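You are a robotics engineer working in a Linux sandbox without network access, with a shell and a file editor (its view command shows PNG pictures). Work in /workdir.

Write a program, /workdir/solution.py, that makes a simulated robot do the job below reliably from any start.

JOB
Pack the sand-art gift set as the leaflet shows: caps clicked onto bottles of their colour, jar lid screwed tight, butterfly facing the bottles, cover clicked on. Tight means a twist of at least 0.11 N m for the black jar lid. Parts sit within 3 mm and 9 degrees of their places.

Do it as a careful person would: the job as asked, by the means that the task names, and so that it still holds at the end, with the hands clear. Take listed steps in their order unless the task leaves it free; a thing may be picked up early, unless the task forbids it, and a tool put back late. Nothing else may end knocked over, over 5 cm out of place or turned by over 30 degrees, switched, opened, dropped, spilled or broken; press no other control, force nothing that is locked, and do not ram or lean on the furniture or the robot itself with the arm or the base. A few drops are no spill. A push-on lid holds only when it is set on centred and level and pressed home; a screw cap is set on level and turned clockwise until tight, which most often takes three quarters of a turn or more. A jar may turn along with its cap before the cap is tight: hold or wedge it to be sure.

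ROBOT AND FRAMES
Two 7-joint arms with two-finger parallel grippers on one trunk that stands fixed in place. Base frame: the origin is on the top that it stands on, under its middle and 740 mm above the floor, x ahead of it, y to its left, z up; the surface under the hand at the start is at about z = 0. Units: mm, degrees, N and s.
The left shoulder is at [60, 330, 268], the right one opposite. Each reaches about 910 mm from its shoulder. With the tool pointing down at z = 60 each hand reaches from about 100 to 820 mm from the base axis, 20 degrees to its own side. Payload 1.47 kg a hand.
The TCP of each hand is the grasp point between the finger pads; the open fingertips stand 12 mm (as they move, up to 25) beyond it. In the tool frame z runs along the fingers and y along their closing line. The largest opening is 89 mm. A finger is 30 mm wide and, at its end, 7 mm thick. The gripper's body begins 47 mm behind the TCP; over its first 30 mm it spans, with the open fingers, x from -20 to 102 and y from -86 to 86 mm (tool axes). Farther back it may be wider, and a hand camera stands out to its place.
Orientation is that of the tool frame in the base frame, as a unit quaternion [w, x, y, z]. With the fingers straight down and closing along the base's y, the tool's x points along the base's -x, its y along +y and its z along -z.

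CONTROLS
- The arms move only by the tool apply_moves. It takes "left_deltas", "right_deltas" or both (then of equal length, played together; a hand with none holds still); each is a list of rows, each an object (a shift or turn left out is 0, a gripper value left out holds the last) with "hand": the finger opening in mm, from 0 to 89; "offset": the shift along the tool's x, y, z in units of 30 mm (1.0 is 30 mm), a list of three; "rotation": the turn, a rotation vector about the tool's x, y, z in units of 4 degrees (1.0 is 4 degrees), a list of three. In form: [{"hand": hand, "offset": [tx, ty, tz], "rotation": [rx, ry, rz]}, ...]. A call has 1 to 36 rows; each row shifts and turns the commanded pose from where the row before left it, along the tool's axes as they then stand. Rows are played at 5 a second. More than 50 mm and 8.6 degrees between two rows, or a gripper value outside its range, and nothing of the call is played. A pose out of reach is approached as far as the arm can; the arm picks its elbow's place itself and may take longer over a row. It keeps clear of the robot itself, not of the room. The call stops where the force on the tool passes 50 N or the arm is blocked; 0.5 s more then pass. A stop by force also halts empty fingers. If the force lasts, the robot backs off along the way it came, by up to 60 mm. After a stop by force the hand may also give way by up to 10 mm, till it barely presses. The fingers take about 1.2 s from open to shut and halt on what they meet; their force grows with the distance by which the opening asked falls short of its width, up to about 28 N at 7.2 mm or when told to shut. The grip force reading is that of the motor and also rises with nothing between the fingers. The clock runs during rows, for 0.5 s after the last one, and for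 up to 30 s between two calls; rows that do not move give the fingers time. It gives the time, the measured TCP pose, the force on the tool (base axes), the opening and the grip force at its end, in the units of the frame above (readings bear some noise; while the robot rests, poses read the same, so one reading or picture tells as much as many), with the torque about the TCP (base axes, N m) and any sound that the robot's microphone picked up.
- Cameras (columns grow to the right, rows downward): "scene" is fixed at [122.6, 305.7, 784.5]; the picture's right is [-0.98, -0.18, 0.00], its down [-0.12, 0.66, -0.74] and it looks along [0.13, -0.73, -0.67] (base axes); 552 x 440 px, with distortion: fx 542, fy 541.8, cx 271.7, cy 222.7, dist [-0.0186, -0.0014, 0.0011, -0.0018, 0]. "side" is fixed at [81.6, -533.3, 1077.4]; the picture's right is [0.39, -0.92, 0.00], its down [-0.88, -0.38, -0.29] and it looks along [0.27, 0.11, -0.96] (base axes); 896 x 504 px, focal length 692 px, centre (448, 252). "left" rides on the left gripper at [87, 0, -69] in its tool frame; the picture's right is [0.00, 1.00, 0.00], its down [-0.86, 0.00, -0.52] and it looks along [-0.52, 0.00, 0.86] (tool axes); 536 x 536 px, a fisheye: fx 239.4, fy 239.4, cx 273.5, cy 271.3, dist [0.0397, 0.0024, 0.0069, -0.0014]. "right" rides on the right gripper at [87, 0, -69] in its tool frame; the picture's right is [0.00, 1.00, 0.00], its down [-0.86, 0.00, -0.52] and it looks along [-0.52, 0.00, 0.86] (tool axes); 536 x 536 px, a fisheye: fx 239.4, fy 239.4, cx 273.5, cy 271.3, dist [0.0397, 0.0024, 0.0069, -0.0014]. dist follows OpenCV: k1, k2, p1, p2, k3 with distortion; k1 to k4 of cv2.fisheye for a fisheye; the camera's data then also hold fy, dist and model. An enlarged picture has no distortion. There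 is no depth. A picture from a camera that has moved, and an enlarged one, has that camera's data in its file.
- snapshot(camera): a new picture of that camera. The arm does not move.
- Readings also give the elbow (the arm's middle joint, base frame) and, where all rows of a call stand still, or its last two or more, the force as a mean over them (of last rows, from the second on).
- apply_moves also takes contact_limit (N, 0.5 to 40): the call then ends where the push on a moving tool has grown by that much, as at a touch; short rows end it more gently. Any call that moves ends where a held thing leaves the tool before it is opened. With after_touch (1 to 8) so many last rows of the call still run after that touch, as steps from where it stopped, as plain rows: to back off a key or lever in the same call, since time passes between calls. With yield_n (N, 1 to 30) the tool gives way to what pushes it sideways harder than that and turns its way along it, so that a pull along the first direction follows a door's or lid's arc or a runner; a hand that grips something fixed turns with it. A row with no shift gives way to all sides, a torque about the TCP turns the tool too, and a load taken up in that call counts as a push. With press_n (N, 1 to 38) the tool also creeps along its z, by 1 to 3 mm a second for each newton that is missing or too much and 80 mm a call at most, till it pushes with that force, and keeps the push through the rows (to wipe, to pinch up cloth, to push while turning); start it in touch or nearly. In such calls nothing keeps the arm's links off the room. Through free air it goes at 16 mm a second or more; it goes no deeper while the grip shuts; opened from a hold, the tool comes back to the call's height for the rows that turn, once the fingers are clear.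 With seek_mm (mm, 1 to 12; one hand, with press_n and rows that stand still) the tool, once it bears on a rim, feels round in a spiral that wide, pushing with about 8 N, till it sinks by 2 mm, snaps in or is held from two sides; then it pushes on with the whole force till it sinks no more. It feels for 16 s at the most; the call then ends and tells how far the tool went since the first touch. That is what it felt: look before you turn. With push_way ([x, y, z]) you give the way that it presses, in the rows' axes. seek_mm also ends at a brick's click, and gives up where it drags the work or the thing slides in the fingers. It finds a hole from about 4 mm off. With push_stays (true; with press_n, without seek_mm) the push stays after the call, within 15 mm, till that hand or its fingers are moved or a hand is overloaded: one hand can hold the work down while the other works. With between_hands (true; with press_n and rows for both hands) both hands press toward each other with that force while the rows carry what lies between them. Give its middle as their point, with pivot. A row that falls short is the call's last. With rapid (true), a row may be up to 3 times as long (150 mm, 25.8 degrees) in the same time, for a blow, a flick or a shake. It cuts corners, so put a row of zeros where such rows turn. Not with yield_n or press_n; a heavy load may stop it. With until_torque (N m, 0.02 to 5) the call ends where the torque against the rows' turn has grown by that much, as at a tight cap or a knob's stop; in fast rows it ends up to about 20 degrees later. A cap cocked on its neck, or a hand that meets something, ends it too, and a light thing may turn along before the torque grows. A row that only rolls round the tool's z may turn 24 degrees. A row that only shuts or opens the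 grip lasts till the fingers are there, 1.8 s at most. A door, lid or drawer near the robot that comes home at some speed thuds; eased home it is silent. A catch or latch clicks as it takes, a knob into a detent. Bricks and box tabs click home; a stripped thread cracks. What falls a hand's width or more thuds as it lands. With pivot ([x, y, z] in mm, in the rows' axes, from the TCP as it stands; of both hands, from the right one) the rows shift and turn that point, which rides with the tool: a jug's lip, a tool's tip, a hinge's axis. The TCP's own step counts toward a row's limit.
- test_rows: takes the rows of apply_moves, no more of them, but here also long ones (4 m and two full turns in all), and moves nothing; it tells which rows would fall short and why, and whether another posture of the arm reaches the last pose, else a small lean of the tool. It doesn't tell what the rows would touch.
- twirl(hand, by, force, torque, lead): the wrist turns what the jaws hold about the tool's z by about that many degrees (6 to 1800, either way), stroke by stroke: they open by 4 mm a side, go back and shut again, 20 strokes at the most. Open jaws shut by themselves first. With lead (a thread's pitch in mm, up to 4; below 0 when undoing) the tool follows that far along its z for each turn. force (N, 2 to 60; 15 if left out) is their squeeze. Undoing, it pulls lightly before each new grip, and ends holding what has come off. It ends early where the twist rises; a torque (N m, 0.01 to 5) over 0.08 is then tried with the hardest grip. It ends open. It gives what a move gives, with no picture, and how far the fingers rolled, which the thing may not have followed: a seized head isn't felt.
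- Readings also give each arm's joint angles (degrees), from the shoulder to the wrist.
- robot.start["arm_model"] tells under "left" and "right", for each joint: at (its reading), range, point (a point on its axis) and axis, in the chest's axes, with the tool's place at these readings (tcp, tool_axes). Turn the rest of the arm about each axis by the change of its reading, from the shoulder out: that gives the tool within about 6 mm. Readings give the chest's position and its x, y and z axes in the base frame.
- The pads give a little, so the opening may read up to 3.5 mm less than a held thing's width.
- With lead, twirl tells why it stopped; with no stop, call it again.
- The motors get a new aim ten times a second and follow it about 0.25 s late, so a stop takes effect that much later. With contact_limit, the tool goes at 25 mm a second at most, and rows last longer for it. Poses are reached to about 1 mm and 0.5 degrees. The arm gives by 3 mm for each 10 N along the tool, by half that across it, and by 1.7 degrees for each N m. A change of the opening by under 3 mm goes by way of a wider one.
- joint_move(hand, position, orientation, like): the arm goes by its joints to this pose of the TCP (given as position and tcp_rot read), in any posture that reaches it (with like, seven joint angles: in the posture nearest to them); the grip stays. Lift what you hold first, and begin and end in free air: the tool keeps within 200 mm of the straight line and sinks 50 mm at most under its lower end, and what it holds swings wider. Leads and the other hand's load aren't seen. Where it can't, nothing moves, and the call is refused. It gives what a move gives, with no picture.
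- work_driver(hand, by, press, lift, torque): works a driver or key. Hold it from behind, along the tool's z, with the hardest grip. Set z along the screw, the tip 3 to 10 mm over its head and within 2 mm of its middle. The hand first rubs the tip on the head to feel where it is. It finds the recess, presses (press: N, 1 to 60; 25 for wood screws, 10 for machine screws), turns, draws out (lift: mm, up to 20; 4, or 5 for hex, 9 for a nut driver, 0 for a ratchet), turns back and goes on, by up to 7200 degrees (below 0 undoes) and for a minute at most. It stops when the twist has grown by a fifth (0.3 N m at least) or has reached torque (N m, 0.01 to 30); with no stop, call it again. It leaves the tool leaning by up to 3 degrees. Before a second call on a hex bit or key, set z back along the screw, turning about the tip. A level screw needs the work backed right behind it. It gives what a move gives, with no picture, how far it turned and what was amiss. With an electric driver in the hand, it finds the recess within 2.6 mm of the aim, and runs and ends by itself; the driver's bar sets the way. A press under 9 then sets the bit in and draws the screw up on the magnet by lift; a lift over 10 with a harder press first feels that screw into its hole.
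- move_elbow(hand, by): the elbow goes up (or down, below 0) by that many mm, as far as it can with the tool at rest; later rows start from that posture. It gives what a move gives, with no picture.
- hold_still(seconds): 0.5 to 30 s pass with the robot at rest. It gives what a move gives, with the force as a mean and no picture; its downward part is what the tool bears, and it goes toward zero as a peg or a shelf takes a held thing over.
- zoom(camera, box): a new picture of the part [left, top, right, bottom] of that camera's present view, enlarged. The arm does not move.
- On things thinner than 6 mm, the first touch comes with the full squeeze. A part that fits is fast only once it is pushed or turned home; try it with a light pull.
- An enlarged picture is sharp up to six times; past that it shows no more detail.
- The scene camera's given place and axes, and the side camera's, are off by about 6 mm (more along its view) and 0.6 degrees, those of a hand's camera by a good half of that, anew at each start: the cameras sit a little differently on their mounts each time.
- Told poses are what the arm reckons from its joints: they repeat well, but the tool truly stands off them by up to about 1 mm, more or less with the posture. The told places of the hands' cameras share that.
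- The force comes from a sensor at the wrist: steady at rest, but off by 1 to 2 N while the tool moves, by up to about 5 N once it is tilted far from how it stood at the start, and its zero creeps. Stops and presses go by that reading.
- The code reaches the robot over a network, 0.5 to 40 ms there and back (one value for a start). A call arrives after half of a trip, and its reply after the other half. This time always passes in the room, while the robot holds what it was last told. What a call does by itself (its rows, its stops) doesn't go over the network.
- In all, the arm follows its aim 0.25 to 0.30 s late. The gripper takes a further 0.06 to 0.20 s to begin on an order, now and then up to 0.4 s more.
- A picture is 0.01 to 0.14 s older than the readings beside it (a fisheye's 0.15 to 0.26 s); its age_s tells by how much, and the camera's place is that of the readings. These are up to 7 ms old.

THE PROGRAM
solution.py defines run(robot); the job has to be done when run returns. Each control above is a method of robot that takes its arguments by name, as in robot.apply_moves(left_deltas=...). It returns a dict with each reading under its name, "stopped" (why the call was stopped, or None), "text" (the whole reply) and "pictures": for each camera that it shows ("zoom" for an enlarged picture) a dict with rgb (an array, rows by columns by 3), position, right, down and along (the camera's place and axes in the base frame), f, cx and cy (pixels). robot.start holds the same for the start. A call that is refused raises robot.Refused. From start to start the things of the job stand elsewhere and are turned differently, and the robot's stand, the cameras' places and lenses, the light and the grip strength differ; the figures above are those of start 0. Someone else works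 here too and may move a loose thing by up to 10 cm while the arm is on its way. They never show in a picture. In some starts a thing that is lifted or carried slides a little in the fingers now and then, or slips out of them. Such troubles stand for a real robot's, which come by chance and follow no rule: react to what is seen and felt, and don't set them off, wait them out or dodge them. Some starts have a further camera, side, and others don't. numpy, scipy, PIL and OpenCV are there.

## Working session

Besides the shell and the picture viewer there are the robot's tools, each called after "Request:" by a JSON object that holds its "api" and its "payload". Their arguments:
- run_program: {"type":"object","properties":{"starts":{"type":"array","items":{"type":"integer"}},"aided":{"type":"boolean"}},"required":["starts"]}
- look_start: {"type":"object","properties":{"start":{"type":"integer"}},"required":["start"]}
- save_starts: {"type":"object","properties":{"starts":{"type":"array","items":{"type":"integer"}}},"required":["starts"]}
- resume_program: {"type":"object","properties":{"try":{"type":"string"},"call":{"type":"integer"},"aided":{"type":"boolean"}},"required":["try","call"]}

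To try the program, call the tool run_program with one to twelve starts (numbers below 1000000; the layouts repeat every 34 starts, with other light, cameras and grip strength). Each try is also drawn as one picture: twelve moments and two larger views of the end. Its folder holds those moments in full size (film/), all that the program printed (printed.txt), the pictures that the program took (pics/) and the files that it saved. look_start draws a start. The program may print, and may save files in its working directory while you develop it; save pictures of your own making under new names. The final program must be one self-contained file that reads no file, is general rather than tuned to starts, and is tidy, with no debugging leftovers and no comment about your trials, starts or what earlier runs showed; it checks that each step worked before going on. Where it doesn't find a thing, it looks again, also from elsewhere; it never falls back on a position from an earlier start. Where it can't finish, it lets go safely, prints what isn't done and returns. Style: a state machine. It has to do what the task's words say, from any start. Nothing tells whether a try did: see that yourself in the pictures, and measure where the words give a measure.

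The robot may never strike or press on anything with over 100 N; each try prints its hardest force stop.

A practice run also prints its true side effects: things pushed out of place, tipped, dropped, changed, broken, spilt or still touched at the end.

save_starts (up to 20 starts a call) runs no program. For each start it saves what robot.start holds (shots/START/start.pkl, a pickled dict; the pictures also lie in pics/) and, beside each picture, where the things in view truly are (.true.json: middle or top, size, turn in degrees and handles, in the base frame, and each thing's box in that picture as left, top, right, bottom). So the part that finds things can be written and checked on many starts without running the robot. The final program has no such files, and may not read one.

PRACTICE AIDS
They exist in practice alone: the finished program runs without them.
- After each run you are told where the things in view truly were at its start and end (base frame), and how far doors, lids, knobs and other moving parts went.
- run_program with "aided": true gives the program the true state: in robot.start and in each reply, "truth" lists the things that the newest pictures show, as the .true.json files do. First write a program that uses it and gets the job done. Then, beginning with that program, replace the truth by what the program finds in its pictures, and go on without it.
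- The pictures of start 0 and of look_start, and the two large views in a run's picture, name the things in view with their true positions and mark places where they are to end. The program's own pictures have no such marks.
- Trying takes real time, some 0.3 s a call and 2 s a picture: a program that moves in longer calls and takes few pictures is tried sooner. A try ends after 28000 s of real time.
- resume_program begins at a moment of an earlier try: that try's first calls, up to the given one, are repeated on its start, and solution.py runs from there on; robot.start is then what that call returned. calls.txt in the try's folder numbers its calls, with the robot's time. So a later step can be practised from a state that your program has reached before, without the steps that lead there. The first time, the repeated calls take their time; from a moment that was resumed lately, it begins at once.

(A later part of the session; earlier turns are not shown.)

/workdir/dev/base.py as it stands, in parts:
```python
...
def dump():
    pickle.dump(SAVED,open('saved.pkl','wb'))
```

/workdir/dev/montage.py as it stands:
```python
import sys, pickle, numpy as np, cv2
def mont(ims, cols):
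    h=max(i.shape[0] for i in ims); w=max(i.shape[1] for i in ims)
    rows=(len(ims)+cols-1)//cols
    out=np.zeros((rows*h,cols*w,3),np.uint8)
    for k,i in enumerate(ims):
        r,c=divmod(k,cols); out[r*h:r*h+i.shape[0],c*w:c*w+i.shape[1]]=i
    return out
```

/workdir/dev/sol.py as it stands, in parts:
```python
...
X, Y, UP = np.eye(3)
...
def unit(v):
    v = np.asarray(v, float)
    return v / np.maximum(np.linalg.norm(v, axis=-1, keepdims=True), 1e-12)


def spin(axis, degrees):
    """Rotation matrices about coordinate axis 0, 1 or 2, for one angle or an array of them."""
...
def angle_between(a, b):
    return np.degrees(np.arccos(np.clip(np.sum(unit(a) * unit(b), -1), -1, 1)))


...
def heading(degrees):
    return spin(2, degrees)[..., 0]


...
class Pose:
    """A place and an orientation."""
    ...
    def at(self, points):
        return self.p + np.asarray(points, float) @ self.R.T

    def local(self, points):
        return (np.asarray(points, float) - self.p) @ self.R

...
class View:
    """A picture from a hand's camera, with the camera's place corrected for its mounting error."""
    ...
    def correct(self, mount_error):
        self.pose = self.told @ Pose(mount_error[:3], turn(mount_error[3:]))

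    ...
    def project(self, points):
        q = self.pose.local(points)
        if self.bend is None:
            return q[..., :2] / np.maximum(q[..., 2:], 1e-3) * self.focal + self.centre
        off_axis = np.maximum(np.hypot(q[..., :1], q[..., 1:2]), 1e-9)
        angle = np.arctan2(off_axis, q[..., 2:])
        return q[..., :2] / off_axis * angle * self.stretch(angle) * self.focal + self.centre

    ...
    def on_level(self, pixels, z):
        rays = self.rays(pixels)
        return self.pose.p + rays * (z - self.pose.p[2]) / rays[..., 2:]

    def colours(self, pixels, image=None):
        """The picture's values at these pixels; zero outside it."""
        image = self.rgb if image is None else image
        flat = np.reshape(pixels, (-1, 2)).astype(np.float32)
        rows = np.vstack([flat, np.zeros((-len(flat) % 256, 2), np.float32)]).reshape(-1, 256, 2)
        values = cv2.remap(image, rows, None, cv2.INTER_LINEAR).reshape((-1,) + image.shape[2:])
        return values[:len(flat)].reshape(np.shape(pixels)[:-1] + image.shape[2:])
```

View /workdir/view/a.png

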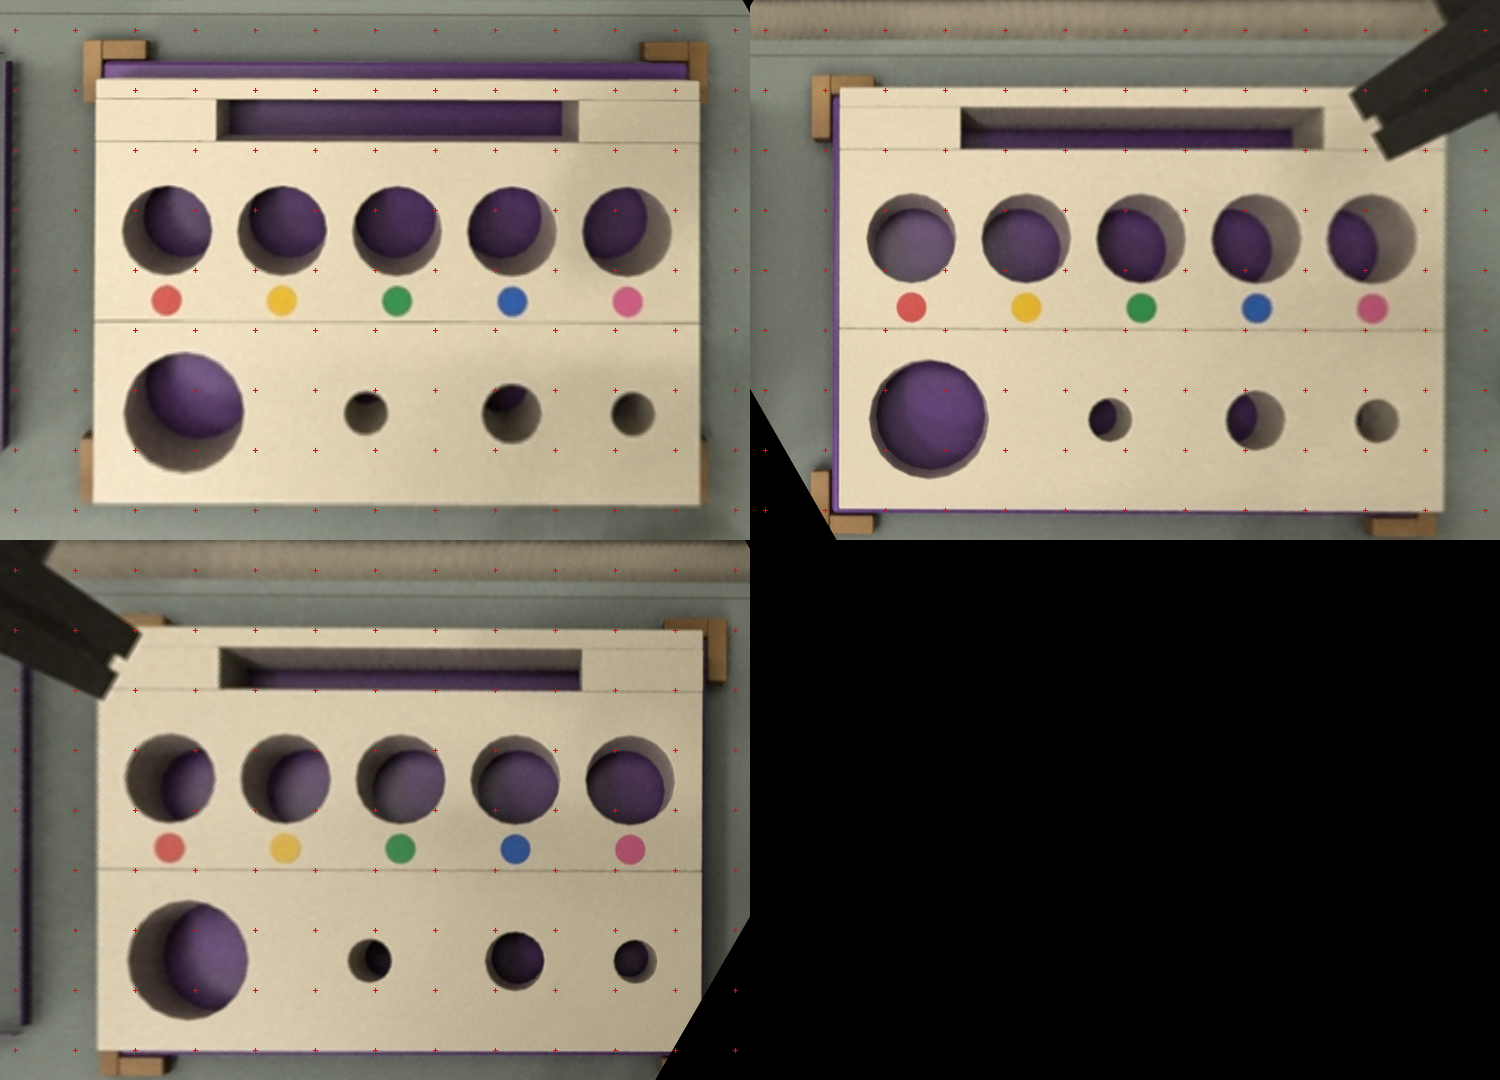

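```bash
cd /workdir && cat > dev/m2.py <<'E'
import sys,pickle; sys.path.insert(0,'/workdir/dev')
from sol import *
np.set_printoptions(precision=2,suppress=True,linewidth=160)
C=np.array([(20,76-38*i,14.7) for i in range(5)]+[(-3,76-38*i,5) for i in range(5)]+[(-40,70.6,19.7),(-40,10.5,7.2),(-40,-37.6,9.7),(-40,-77.6,7.2)],float)
def circle(v,c,r,reach):
    d=heading(np.arange(0,360,7.5)); s=np.arange(-reach,reach+.01,.1)
    P=c+d[:,None]*(r+s)[None,:,None]; uv=v.project(P)
    if uv.min()<2 or uv.max()>533: return None
    col=v.colours(uv); g=np.linalg.norm(ndimage.gaussian_filter1d(col,3,axis=1,order=1),axis=2)
    out=col[:,-3:].mean(1); 
    # outermost strong edge
    e=[]
    for k in range(len(d)):
        dist=np.linalg.norm(col[k]-out[k],axis=1); j=np.nonzero(dist>35)[0]
        if not len(j): e.append(np.nan); continue
        j=j[-1]; a=max(j-8,0); j=a+np.argmax(g[k,a:j+4]); e.append(r+s[j])
    e=np.array(e); ok=np.isfinite(e)
    if ok.sum()<40: return None
    f=least_squares(lambda x:e[ok]-x[2]-d[ok,:2]@x[:2],[0,0,r],loss='soft_l1',f_scale=.1)
    if np.median(np.abs(f.fun))>.25: return None
    return c+[f.x[0],f.x[1],0],f.x[2]
res={}
for run in sys.argv[1:]:
    D=pickle.load(open(f'/workdir/runs/{run}/saved.pkl','rb')); T=D['tray']+[-8.5,-7.5,34]
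    vs=[View(s['pic']) for s in D['shots'][12:15]]+[View(D['shots'][i]['pic']) for i in(1,3,5,9)]
    x=np.r_[np.zeros(6),T,0]
    for it,reach in enumerate((3.4,2.5,1.6,1.6)):
        tp=Pose(x[6:9],spin(2,x[9])); obs=[]
        for i,v in enumerate(vs):
            if it<2 and i>2: continue
            v.correct(x[:6])
            for k,c in enumerate(C):
                r=circle(v,tp.at([c[0],c[1],0]),c[2],reach)
                if r: obs.append((i,k,v.project(r[0]),r[1],np.linalg.norm(r[0]-v.pose.p)/v.focal[0]))
        def f(x):
            tp=Pose(x[6:9],spin(2,x[9])); o=[]
            for v in vs: v.correct(x[:6])
            for i,k,uv,r,s in obs: o.append((vs[i].project(tp.at([*C[k,:2],0]))-uv)*s)
            return np.r_[np.ravel(o),x[:3]/4*.2,x[3:6]/.4*.2]
        s=least_squares(f,x,loss='soft_l1',f_scale=.3); x=s.x
    print(run,len(obs),'mount',x[:6],'tray-card',x[6:9]-D['tray']+[154,-250,0],'yaw',x[9].round(2),'rms',np.sqrt(np.mean(s.fun**2)).round(2))
    f(x); tp=Pose(x[6:9],spin(2,x[9]))
    for i,v in enumerate(vs):
        e=[tp.local(v.on_level(uv,x[8]))[:2]-C[k,:2] for j,k,uv,r,_ in obs if j==i]
        if e: print('   view',i,len(e),np.mean(e,0),np.std(e,0))
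    for j,k,uv,r,_ in obs:
        if j<3: res.setdefault(k,[]).append([*tp.local(vs[j].on_level(uv,x[8]))[:2],r])
    pickle.dump(x,open(f'/workdir/runs/{run}/cal.pkl','wb'))
for k in sorted(res): print(k,np.mean(res[k],0),np.std(res[k],0))
E
python3 dev/m2.py 012_start28 012_start4 012_start13 012_start10
```

```text
012_start28 82 mount [-0.43  1.81  2.84  0.28  0.11 -0.16] tray-card [ 145.23 -257.04   33.89] yaw 0.07 rms 0.19
   view 0 14 [-0.03 -0.02] [0.09 0.19]
   view 1 14 [-0.02  0.07] [0.08 0.19]
   view 2 14 [0.13 0.02] [0.07 0.19]
   view 3 11 [-0.06 -0.11] [0.06 0.15]
   view 4 14 [-0.07  0.07] [0.11 0.17]
   view 5 8 [-0.   -0.05] [0.06 0.22]
   view 6 7 [-0.01 -0.12] [0.1  0.17]
012_start4 84 mount [ 2.64  1.35 -5.15  0.26 -0.18  0.16] tray-card [ 145.73 -258.83   33.95] yaw 0.15 rms 0.2
   view 0 14 [-0.03  0.03] [0.09 0.18]
   view 1 14 [0.06 0.1 ] [0.11 0.22]
   view 2 14 [ 0.1  -0.06] [0.09 0.19]
   view 3 13 [-0.01 -0.11] [0.05 0.15]
   view 4 14 [-0.07  0.09] [0.08 0.19]
   view 5 8 [-0.02 -0.08] [0.05 0.2 ]
   view 6 7 [-0.05 -0.06] [0.08 0.19]
012_start13 79 mount [-1.47 -2.4   5.54 -0.23  0.27  0.  ] tray-card [ 145.17 -256.56   33.18] yaw 0.12 rms 0.21
   view 0 14 [-0.06 -0.02] [0.07 0.19]
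   view 1 14 [ 0.08 -0.02] [0.09 0.21]
   view 2 14 [ 0.04 -0.07] [0.05 0.21]
   view 3 10 [-0.    0.03] [0.07 0.22]
   view 4 14 [-0.15 -0.08] [0.09 0.17]
   view 5 7 [-0.04  0.1 ] [0.06 0.2 ]
   view 6 6 [0.05 0.03] [0.08 0.18]
012_start10 82 mount [-0.24 -1.46 -3.51  0.16 -0.08 -0.14] tray-card [ 144.02 -257.49   33.9 ] yaw 0.09 rms 0.21
   view 0 14 [ 0.06 -0.05] [0.1  0.17]
   view 1 14 [-0.02 -0.01] [0.1 0.2]
   view 2 14 [0.01 0.02] [0.1  0.19]
   view 3 11 [-0.1  -0.03] [0.08 0.13]
   view 4 14 [0.28 0.1 ] [0.1  0.18]
   view 5 8 [-0.12 -0.13] [0.08 0.2 ]
   view 6 7 [-0.04 -0.06] [0.07 0.19]
0 [20.13 76.11 14.69] [0.07 0.12 0.07]
1 [20.08 38.12 14.69] [0.06 0.12 0.07]
2 [20.01  0.13 14.67] [0.05 0.08 0.07]
3 [ 19.99 -37.86  14.66] [0.06 0.07 0.07]
4 [ 19.93 -75.83  14.67] [0.07 0.11 0.07]
5 [-2.87 76.17  4.96] [0.11 0.11 0.07]
6 [-2.9  38.1   4.98] [0.08 0.09 0.08]
7 [-2.96  0.08  4.94] [0.1  0.08 0.06]
8 [ -3.01 -37.97   4.92] [0.1  0.07 0.07]
9 [ -3.05 -76.03   4.98] [0.08 0.1  0.06]
10 [-39.89  70.21  19.64] [0.07 0.14 0.07]
11 [-39.94  10.23   7.1 ] [0.05 0.08 0.08]
12 [-40.03 -37.77   9.68] [0.06 0.06 0.07]
13 [-40.09 -77.8    7.11] [0.07 0.09 0.07]
```

```bash
cd /workdir && python3 dev/m2.py 012_start28 012_start4 012_start13 012_start10 >/dev/null; cat > dev/lib.py <<'E'
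import sys,pickle; sys.path.insert(0,'/workdir/dev')
from sol import *
from montage import mont
np.set_printoptions(precision=2,suppress=True,linewidth=160)
def load(run):
    D=pickle.load(open(f'/workdir/runs/{run}/saved.pkl','rb')); x=pickle.load(open(f'/workdir/runs/{run}/cal.pkl','rb'))
    for s in D['shots']:
        s['v']=View(s['pic'],x[:6]); s['T']={t['name']:t for t in (s['truth'] or [])}
    D['cal']=x
    return D
def plane(v,o,ex,ey,u0,u1,v0,v1,res,step=5,gain=1.):
    U,V=np.meshgrid(np.arange(u0,u1,1/res),np.arange(v1,v0,-1/res))
    im=np.clip(v.colours(v.project(o+U[...,None]*ex+V[...,None]*ey))[:,:,::-1]*gain,0,255).astype(np.uint8).copy()
    for u in range(int(np.ceil(u0/step))*step,int(u1),step):
        c=int(round((u-u0)*res))
        if u%(2*step)==0: cv2.putText(im,str(u),(c-8,10),0,.35,(255,255,0),1)
        for w in range(int(np.ceil(v0/step))*step,int(v1),step):
            r=int(round((v1-w)*res)); cv2.drawMarker(im,(c,r),(255,255,0),cv2.MARKER_CROSS,3,1)
    for w in range(int(np.ceil(v0/step))*step,int(v1),step):
        if w%(2*step)==0: cv2.putText(im,str(w),(2,int(round((v1-w)*res))+4),0,.35,(255,255,0),1)
    return im
def save(ims,cols,name='a'): cv2.imwrite(f'/workdir/view/{name}.png',mont(ims,cols))
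E
cat > dev/m3.py <<'E'
from lib import *
ims=[]
def side(run,i,ax=UP,z0=None):
    D=load(run); s=D['shots'][i]; t=s['T'][s['tag']]; c=np.array(t['centre'],float); v=s['v']
    ax=unit(ax); ex=unit(np.cross(ax,v.pose.p-c)); o=c-ax*t['size'][2]/2
    print(s['tag'],t['size'],t['centre'],t['tilt'],angle_between(ax,v.pose.p-c).round())
    ims.append(plane(v,o,ex,ax,-26,26,-12,82,7,gain=1.3))
side('012_start28',15,-X); side('012_start28',17,-X);side('012_start28',24); side('012_start28',22); side('012_start28',30); 
side('012_start28',26); side('012_start28',28); side('012_start13',15,X); side('012_start28',34); side('012_start13',16,X)
save(ims,5)
E
cd dev && python3 m3.py
```

```text
yellow sand bottle [28.0, 28.0, 53.0] [163.0, -339.0, 14.0] 90 94.0
yellow nozzle cap [22.0, 22.0, 25.0] [187.0, -58.0, 11.0] 90 77.0
orange funnel [40.0, 40.0, 44.0] [293.0, -292.0, 34.0] 0 49.0
stick tube [18.0, 18.0, 68.0] [306.0, 0.0, 46.0] 0 34.0
teal brush [16.0, 16.0, 70.0] [271.0, -225.0, 47.0] 0 49.0
glitter jar [38.0, 38.0, 42.0] [316.0, -396.0, 33.0] 0 34.0
black jar lid [40.0, 40.0, 12.0] [383.0, -446.0, 18.0] 0 49.0
glitter jar [38.0, 38.0, 42.0] [569.0, -588.0, 19.0] 90 91.0
pink nozzle cap [22.0, 22.0, 25.0] [162.0, -391.0, 13.0] 0 49.0
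glitter jar [38.0, 38.0, 42.0] [569.0, -588.0, 19.0] 90 139.0
```

View /workdir/view/a.png

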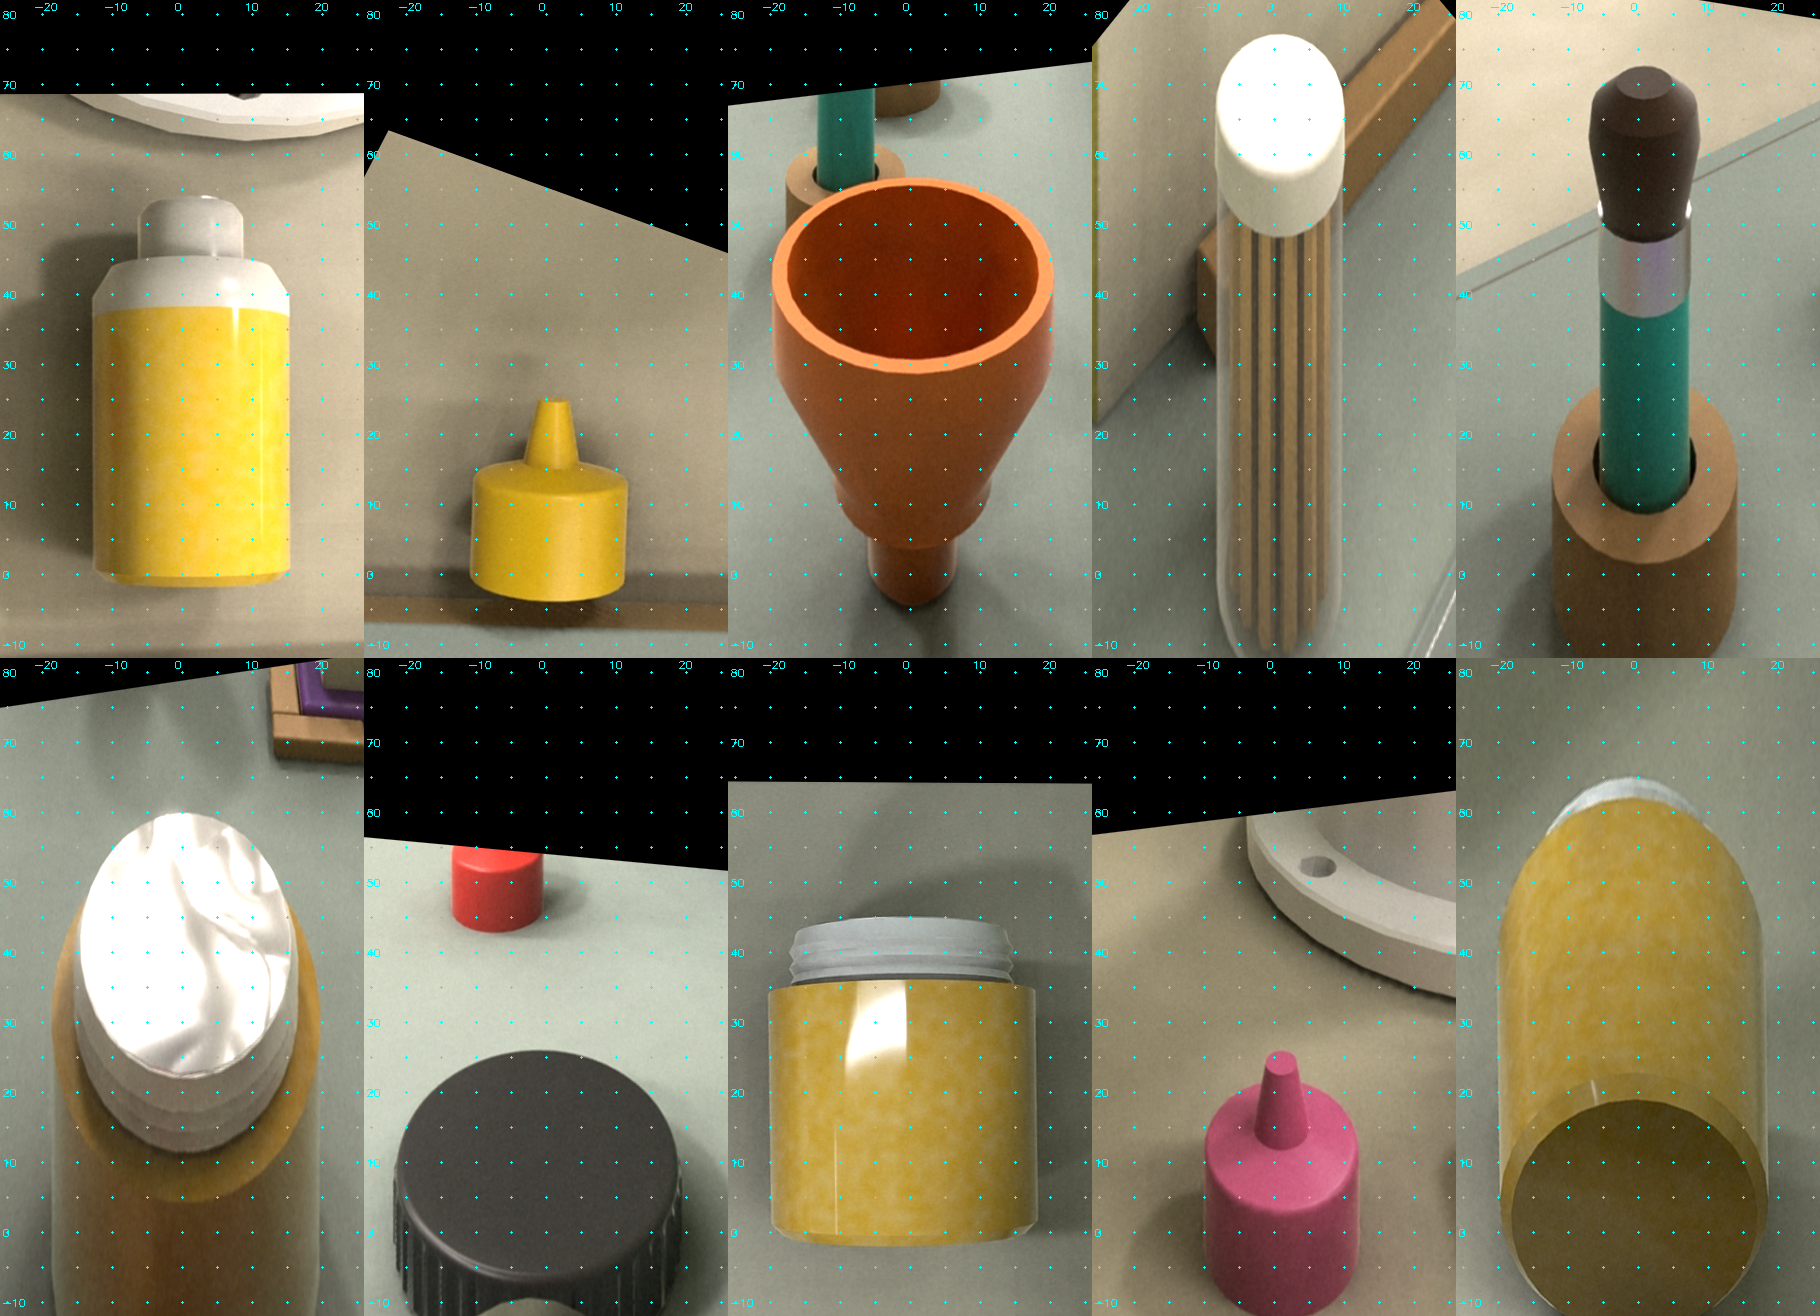

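```bash
cd /workdir/dev && cat > m4.py <<'E'
from lib import *
D=load('012_start10')
for i,s in enumerate(D['shots']):
    t=s['T'].get('yellow sand bottle')
    if i>=12 or i%2==0: print(i,s['tag'],s['p'].round(),t and t['centre'], t and np.linalg.norm(np.array(t['centre'])-s['p']).round())
E
python3 m4.py | head -24; head -c 1500 ../runs/012_start10/calls.txt; cat ../shots/3/pics/000_right.true.json | head -c 900
```

```text
0 survey [ 445. -387.  255.] [555.0, -444.0, 27.0] 259.0
2 survey [ 385. -142.  239.] [555.0, -444.0, 27.0] 407.0
4 survey [326.  45. 239.] [555.0, -444.0, 27.0] 580.0
6 survey [207.  15. 262.] [555.0, -444.0, 27.0] 622.0
8 survey [ 227. -166.  264.] [555.0, -444.0, 27.0] 491.0
10 survey [ 239. -362.  262.] [555.0, -444.0, 27.0] 402.0
12 tray [ 402. -205.  150.] [555.0, -444.0, 27.0] 309.0
13 tray [ 436. -226.  150.] [555.0, -444.0, 27.0] 277.0
14 tray [ 436. -185.  150.] [555.0, -444.0, 27.0] 310.0
15 red sand bottle [ 530. -469.  102.] [645.0, -470.0, 27.0] 137.0
16 red sand bottle [ 537. -475.  108.] [645.0, -470.0, 27.0] 135.0
17 orange funnel [ 208. -128.  103.] [645.0, -470.0, 27.0] 560.0
18 orange funnel [ 188. -152.  114.] [645.0, -470.0, 27.0] 564.0
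19 stick tube [149. -40. 126.] [645.0, -470.0, 27.0] 664.0
20 stick tube [196.  18. 132.] [645.0, -470.0, 27.0] 672.0
21 glitter jar [ 404. -480.  118.] [645.0, -470.0, 27.0] 258.0
22 glitter jar [ 472. -505.  131.] [645.0, -470.0, 27.0] 204.0
23 black jar lid [ 400. -380.  112.] [645.0, -470.0, 27.0] 274.0
24 black jar lid [ 414. -345.  118.] [645.0, -470.0, 27.0] 278.0
25 teal brush [ 292. -268.  138.] [645.0, -470.0, 27.0] 422.0
26 teal brush [ 268. -190.  142.] [645.0, -470.0, 27.0] 484.0
27 green sand bottle [ 409. -448.  132.] [645.0, -470.0, 27.0] 259.0
28 green sand bottle [ 394. -404.  138.] [645.0, -470.0, 27.0] 282.0
29 red nozzle cap [ 234. -423.   98.] [645.0, -470.0, 27.0] 420.0
1 2.5 s joint_move
2 4.1 s joint_move
3 6.0 s apply_moves
4 7.5 s joint_move
5 8.5 s hold_still
6 8.5 s snapshot
7 8.5 s zoom
8 10.4 s joint_move
9 11.4 s hold_still
10 11.4 s snapshot
11 11.4 s zoom
12 13.1 s joint_move
13 14.1 s hold_still
14 14.1 s snapshot
15 14.2 s zoom
16 16.0 s joint_move
17 17.0 s hold_still
18 17.1 s snapshot
19 17.1 s zoom
20 18.3 s joint_move
21 19.4 s hold_still
22 19.4 s snapshot
23 19.4 s zoom
24 20.7 s joint_move
25 21.7 s hold_still
26 21.7 s snapshot
27 21.7 s zoom
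28 23.5 s joint_move
29 24.6 s hold_still
30 24.6 s zoom
31 27.7 s joint_move
32 28.7 s hold_still
33 28.7 s zoom
34 31.9 s joint_move
35 34.9 s joint_move
36 35.9 s hold_still
37 35.9 s zoom
38 38.7 s joint_move
39 39.7 s hold_still
40 39.7 s zoom
41 41.2 s joint_move
42 42.2 s hold_still
43 42.2 s zoom
44 44.3 s joint_move
45 46.8 s joint_move
46 47.8 s hold_still
47 47.8 s zoom
48 51.3 s joint_move
49 52.3 s hold_still
50 52.3 s zoom
51 53.9 s joint_move
52 54.9 s hold_still
53 54.9 s zoom
54 56.9 s joint_move
55 57.9 s hold_still
56 57.9 s zoom
57 60.4 s joint_move
58 62.1 s joint_move
59 63.1 s hold_still
60 63.1 s zoom
61 66.9 s joint_move
62 67.9 s hold_still
63 67.9 s zoom
64 69.5 s joint_move
65 70.5 s hold_still
66 70.5 s zoom
67 73.3 s joint_move
68 74.4 s hold_still
69 74.4 s zoom
70 76.8 s joint_move
71 77.8 s hold_still
72 77.8 s zoom
73 80.0 s joint_move
74 81.0 s hold_still
75 81.0 s zoom
76 83.2 s joint_move
77 84.2 s hold_still
78 84.2 s zoom
79 88.1 s joint_move
{"time_s": 0.0, "things": [{"name": "red sand bottle", "centre": [154.0, -175.0, 14.0], "size": [28.0, 28.0, 53.0], "yaw": 89.0, "tilt": 90, "foot_top_z": [-3.0, 30.0], "box": [386, 32, 431, 81]}, {"name": "yellow sand bottle", "centre": [562.0, -450.0, 27.0], "size": [28.0, 28.0, 53.0], "yaw": 51.0, "tilt": 0, "foot_top_z": [0.0, 53.0], "box": [222, 281, 241, 308]}, {"name": "green sand bottle", "centre": [416.0, -305.0, 39.0], "size": [28.0, 28.0, 53.0], "yaw": 73.0, "tilt": 0, "foot_top_z": [12.0, 65.0], "box": [307, 206, 330, 233]}, {"name": "blue sand bottle", "centre": [270.0, -222.0, 39.0], "size": [28.0, 28.0, 53.0], "yaw": 145.0, "tilt": 0, "foot_top_z": [12.0, 65.0], "box": [365, 110, 399, 138]}, {"name": "pink sand bottle", "centre": [558.0, -401.0, 27.0], "size": [28.0, 28.0, 53.0],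 "yaw": 91.0, "tilt": 0, "foot_top_z": [0.0, 53.0], "box": [249, 279, 266, 306]}, {"name": "gli
```

```bash
cd /workdir/dev && cat > m5.py <<'E'
from lib import *
D=load('012_start13'); T=D['cal'][6:9]*[1,1,0]; print(T)
S=D['shots']
ims=[plane(S[0]['v'],T+[0,0,12.2],-Y,X,50,380,-260,350,1.5,20,1.3),plane(S[10]['v'],T+[0,0,12.2],-Y,X,50,380,-420,190,1.5,20,1.3),plane(S[6]['v'],T+[0,0,12.2],-Y,X,-560,0,-420,190,1.5,20,1.3)]
cv2.imwrite('/workdir/view/a.png',np.hstack(ims))
E
python3 m5.py
```

```text
[ 416.17 -311.56    0.  ]
```

View /workdir/view/a.png

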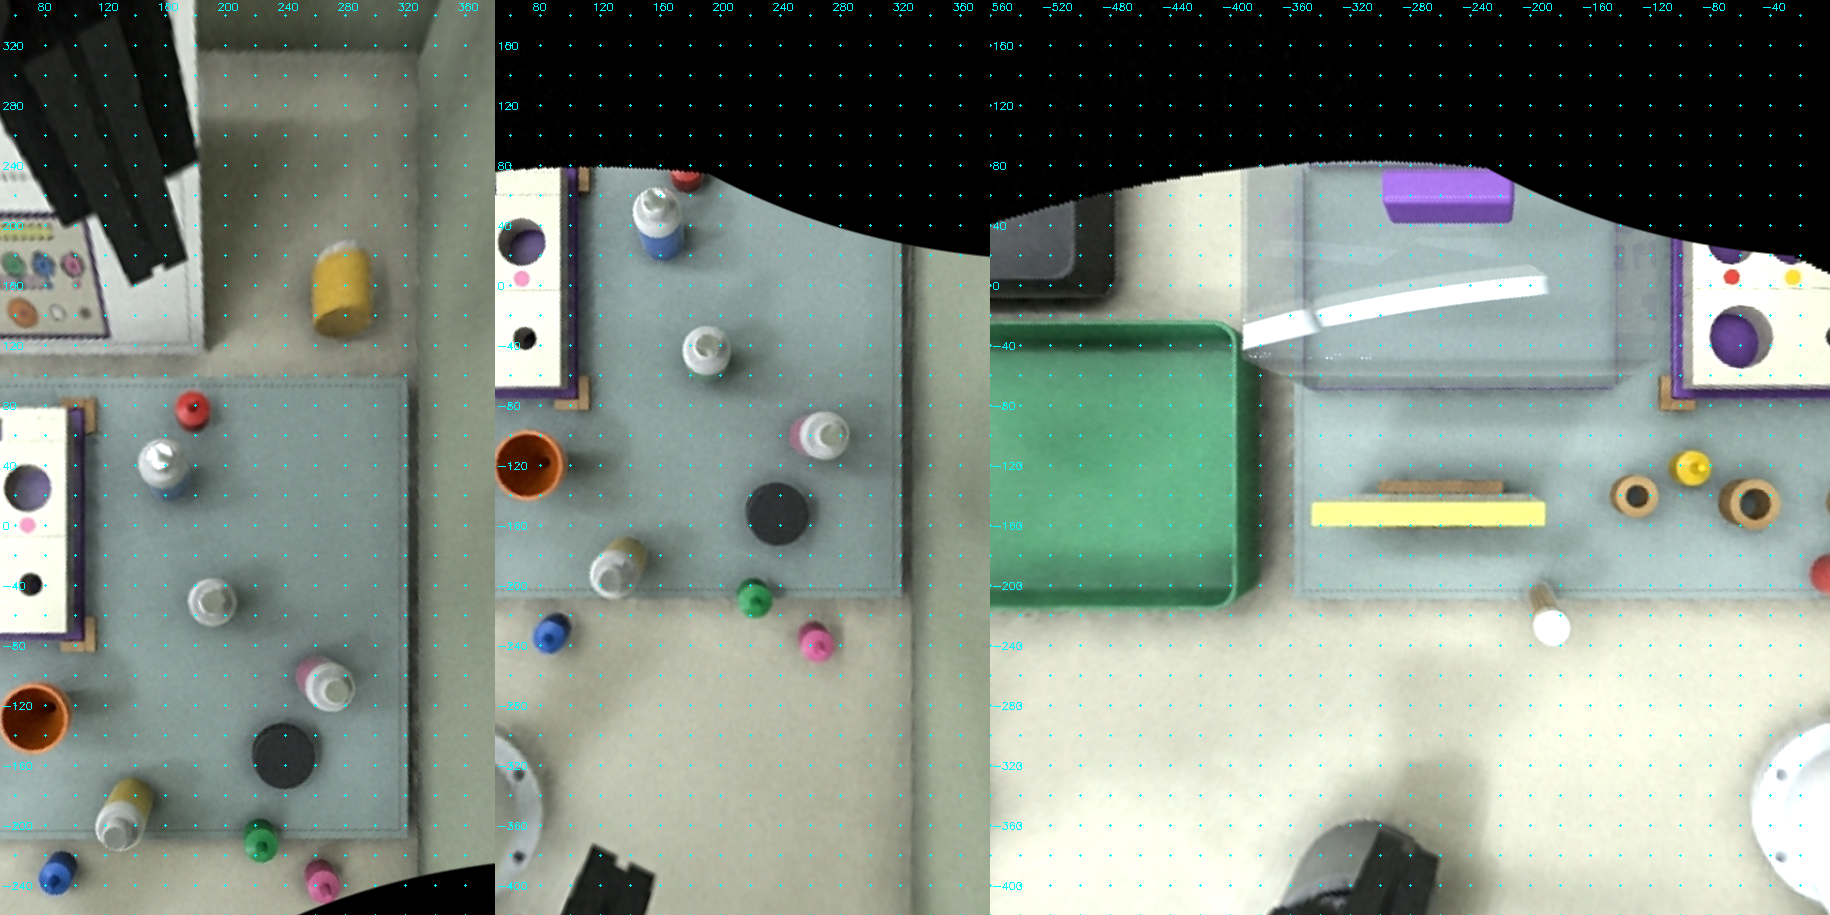

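```bash
cd /workdir/dev && cat > m6.py <<'E'
from lib import *
ims=[]
for run,idx in(('012_start13',(0,1,10,11)),('012_start10',(0,1,15,16))):
  D=load(run); T=D['cal'][6:9]*[1,1,0]; S=D['shots']
  for i in idx:
    print(run,i,S[i]['v'].pose.p-T)
    x0=-260 if i in(10,11) else 110
    ims.append(plane(S[i]['v'],T,-Y,X,305,365,x0,x0+50,6,5,1.5))
save(ims,4)
E
python3 m6.py
```

```text
012_start13 0 [ -49.47 -195.14  324.23]
012_start13 1 [ -49.47 -195.14  324.23]
012_start13 10 [-102.65 -191.38  323.93]
012_start13 11 [-102.65 -191.38  323.93]
012_start10 0 [ -52.85 -192.29  332.5 ]
012_start10 1 [ -52.85 -192.29  332.5 ]
012_start10 15 [ 187.91 -296.88  180.75]
012_start10 16 [ 223.94 -243.1   155.07]
```

View /workdir/view/a.png

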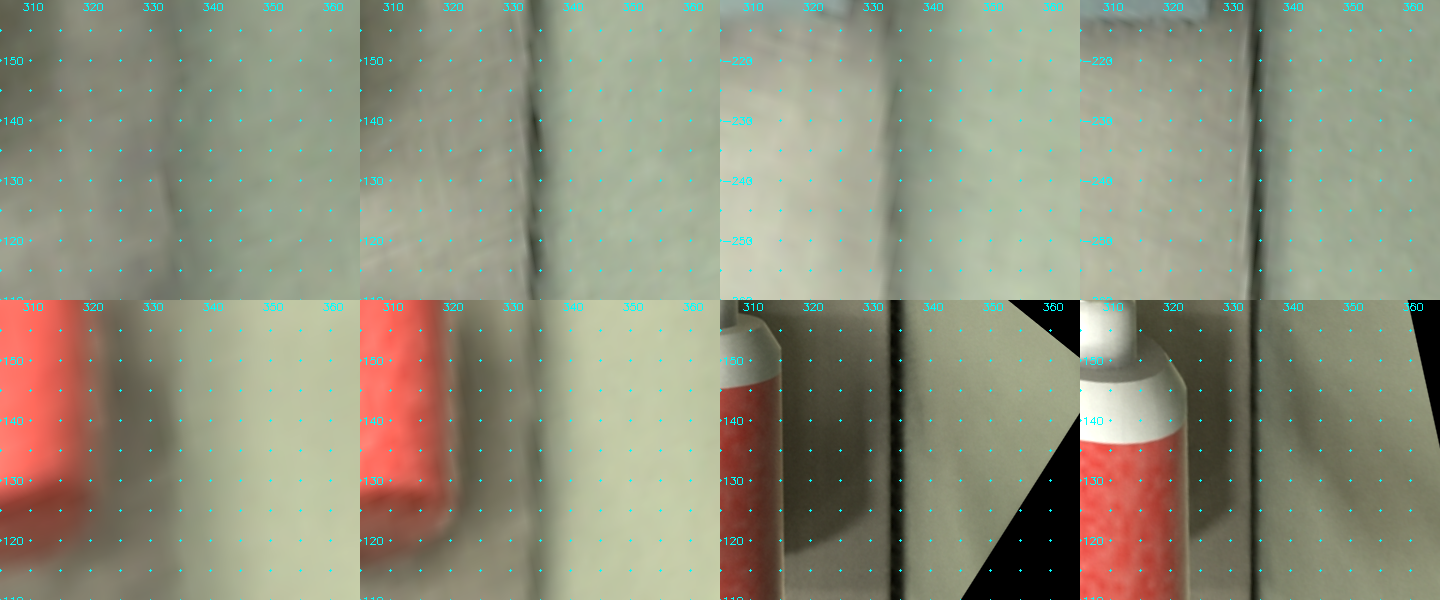

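```bash
cd /workdir/dev && cat > m7.py <<'E'
from lib import *
ims=[]
D=load('012_start28'); T=D['cal'][6:9]*[1,1,0]; S=D['shots']
for i in (5,):
    print(S[i]['v'].pose.p-T)
    ims.append(plane(S[i]['v'],T+[0,0,13],-Y,X,-400,-90,-190,160,2.5,10,1.3))
D=load('012_start4'); T=D['cal'][6:9]*[1,1,0]; S=D['shots']
ims.append(plane(S[2]['v'],T+[0,0,0],-Y,X,-260,220,60,500,2,20,1.3))
cv2.imwrite('/workdir/view/a.png',np.hstack([ims[0][:870],ims[1][:870]]))
# handle triangulation
for run in ('012_start28','012_start4','012_start13','012_start10'):
  D=load(run); T=D['cal'][6:9]*[1,1,0]; S=D['shots']
  for z in (100,105,110,115,120):
    out=[]
    for i in(0,2,4,5,6,8,10):
        v=S[i]['v']; xs=np.arange(-60,60,.5); ys=np.arange(180,320,.5); Xg,Yg=np.meshgrid(xs,ys,indexing='ij')
        c=v.colours(v.project(T+np.stack([Xg,Yg,Xg*0+z],-1))); m=(c[...,2]>c[...,1]*1.35)&(c[...,0]>c[...,1]*1.15)&(c[...,2]>60)
        if m.sum()>2000:
            lab,n=ndimage.label(m); m=lab==np.argmax(np.bincount(lab[m])); out.append((i,*np.percentile(Xg[m],[1,99]).round(),*np.percentile(Yg[m],[.5,99.5]).round()))
    print(run,z,np.array(out).astype(int).tolist())
E
python3 m7.py
```

```text
[-52.58 210.18 327.13]
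012_start28 100 [[4, -2, 17, 218, 279], [5, -2, 16, 217, 280], [6, -3, 10, 216, 278]]
012_start28 105 [[4, -3, 16, 217, 278], [5, -4, 15, 217, 278], [6, -6, 8, 217, 276]]
012_start28 110 [[4, -4, 14, 217, 276], [5, -4, 14, 217, 276], [6, -8, 4, 217, 276]]
012_start28 115 [[4, -5, 12, 217, 274], [5, -6, 12, 216, 275], [6, -11, 2, 218, 274]]
012_start28 120 [[4, -6, 11, 216, 273], [5, -7, 10, 216, 274], [6, -14, -1, 218, 274]]
012_start4 100 [[0, -2, 13, 214, 300], [4, -2, 16, 218, 280], [5, -3, 16, 218, 280], [6, -4, 18, 217, 279]]
012_start4 105 [[0, -3, 12, 206, 290], [4, -3, 15, 218, 278], [5, -4, 14, 218, 278], [6, -6, 15, 217, 278]]
012_start4 110 [[0, -4, 10, 198, 279], [4, -4, 14, 217, 276], [5, -5, 13, 217, 277], [6, -8, 12, 218, 276]]
012_start4 115 [[0, -5, 9, 189, 268], [4, -6, 12, 217, 275], [5, -6, 12, 216, 275], [6, -11, 9, 218, 276]]
012_start4 120 [[0, -6, 8, 180, 258], [4, -6, 10, 216, 274], [5, -7, 10, 216, 274], [6, -13, 6, 218, 274]]
012_start13 100 [[0, -2, 14, 213, 254], [2, -2, 14, 216, 290], [4, -2, 16, 217, 279], [5, -2, 16, 217, 280], [6, -4, 21, 217, 278]]
012_start13 105 [[0, -3, 13, 204, 244], [2, -2, 14, 210, 284], [4, -3, 15, 217, 278], [5, -4, 14, 217, 278], [6, -6, 18, 217, 277]]
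012_start13 110 [[0, -4, 12, 194, 234], [2, -4, 12, 206, 278], [4, -4, 14, 216, 276], [5, -4, 13, 216, 276], [6, -9, 14, 218, 276]]
012_start13 115 [[0, -6, 10, 186, 224], [2, -4, 12, 201, 272], [4, -5, 12, 216, 274], [5, -6, 12, 216, 274], [6, -12, 12, 218, 275]]
012_start13 120 [[2, -4, 10, 196, 265], [4, -6, 10, 216, 272], [5, -6, 10, 216, 273], [6, -14, 8, 218, 274]]
012_start10 100 [[0, -2, 14, 215, 269], [4, -2, 16, 218, 279], [5, -2, 16, 217, 280], [6, -3, 18, 216, 278]]
012_start10 105 [[0, -2, 12, 206, 260], [4, -2, 15, 217, 278], [5, -4, 14, 217, 278], [6, -6, 14, 217, 278]]
012_start10 110 [[0, -4, 11, 198, 250], [4, -4, 14, 217, 276], [5, -4, 13, 217, 276], [6, -8, 12, 217, 276]]
012_start10 115 [[0, -5, 10, 188, 240], [4, -4, 12, 216, 274], [5, -6, 12, 216, 275], [6, -10, 9, 218, 275]]
012_start10 120 [[0, -6, 8, 180, 230], [4, -6, 11, 216, 273], [5, -6, 10, 216, 273], [6, -13, 6, 218, 274]]
```

View /workdir/view/a.png

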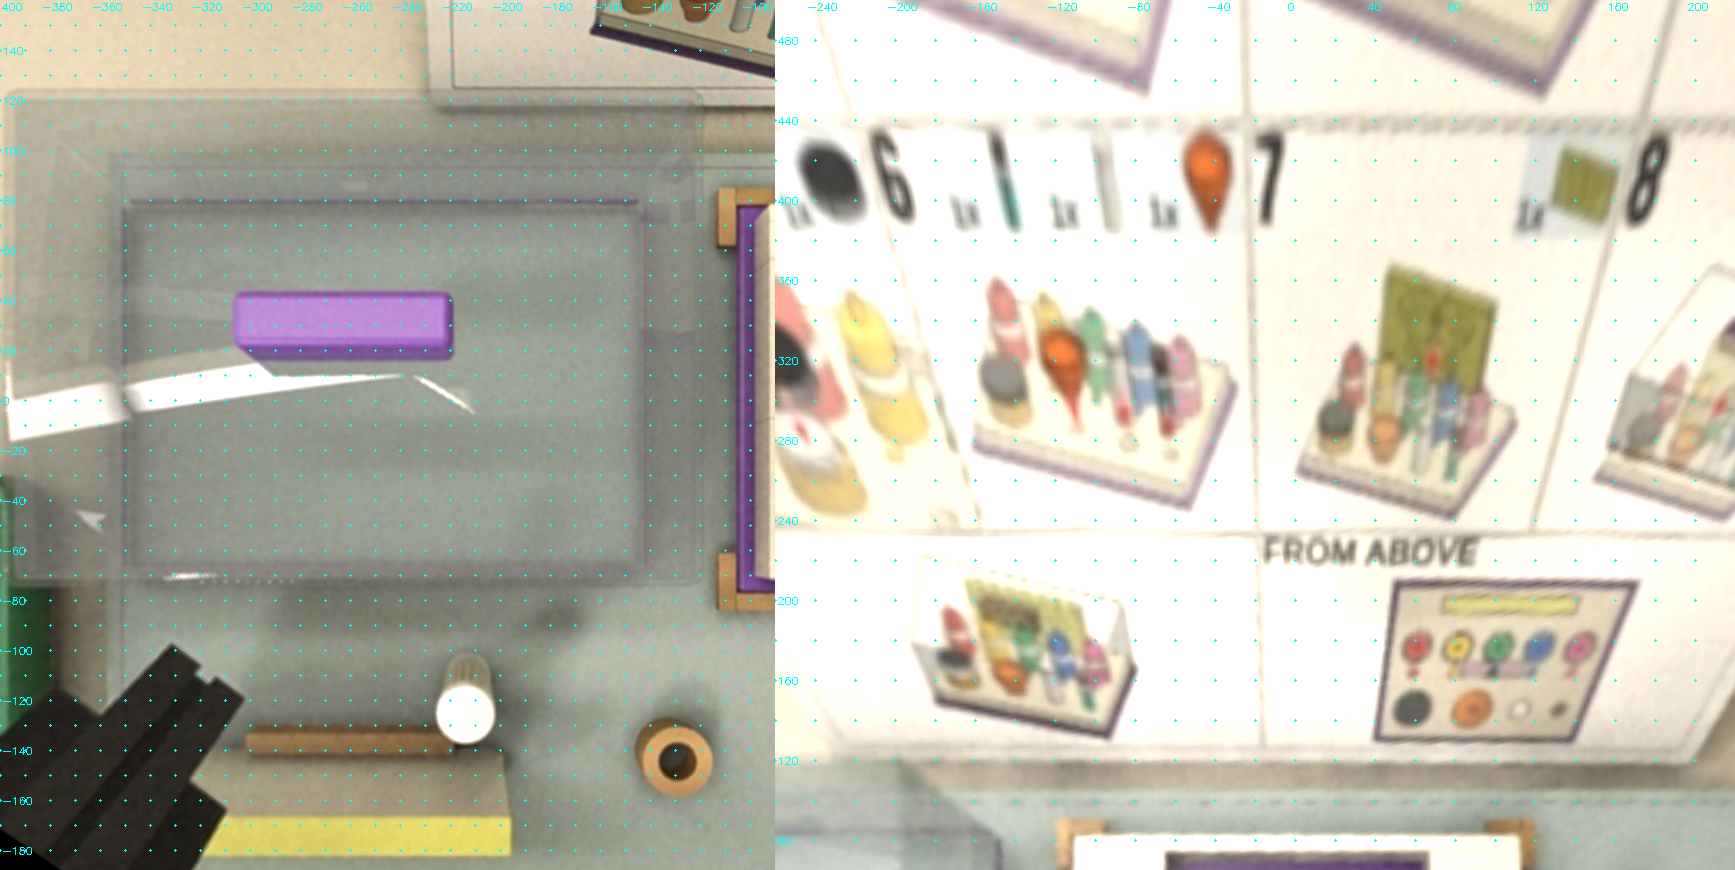

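```bash
cd /workdir/dev && cat > m8.py <<'E'
from lib import *
D=load('012_start4'); T=D['cal'][6:9]*[1,1,0]; S=D['shots']
best=[]
for x0 in range(110,130,2):
  for lean in range(20,70,2):
    ey=np.array([np.sin(np.radians(lean)),0,np.cos(np.radians(lean))])
    U,V=np.meshgrid(np.arange(-150,150,2.),np.arange(10,200,2.)); P=T+[x0,0,0]+U[...,None]*Y+V[...,None]*ey
    a=[S[i]['v'].colours(S[i]['v'].project(P)).mean(-1) for i in(2,4,12,13,14)]
    a=[(m-ndimage.gaussian_filter(m,4))*(ndimage.minimum_filter(m,15)>20) for m in a]
    best.append((sum((a[i]*a[j]).mean() for i in range(5) for j in range(i)),x0,lean))
best.sort(reverse=True); print(best[:4]); _,x0,lean=best[0]; ey=np.array([np.sin(np.radians(lean)),0,np.cos(np.radians(lean))])
ims=[plane(S[i]['v'],T+[x0,0,0],-Y,ey,-280,280,-20,420,1.2,20) for i in(2,)]
s=pickle.load(open('/workdir/shots/13/start.pkl','rb'))
save(ims,2)
E
python3 m8.py
```

```text
[(np.float32(734.5578), 114, 30), (np.float32(714.4415), 112, 32), (np.float32(703.71387), 110, 34), (np.float32(700.81195), 116, 28)]
```

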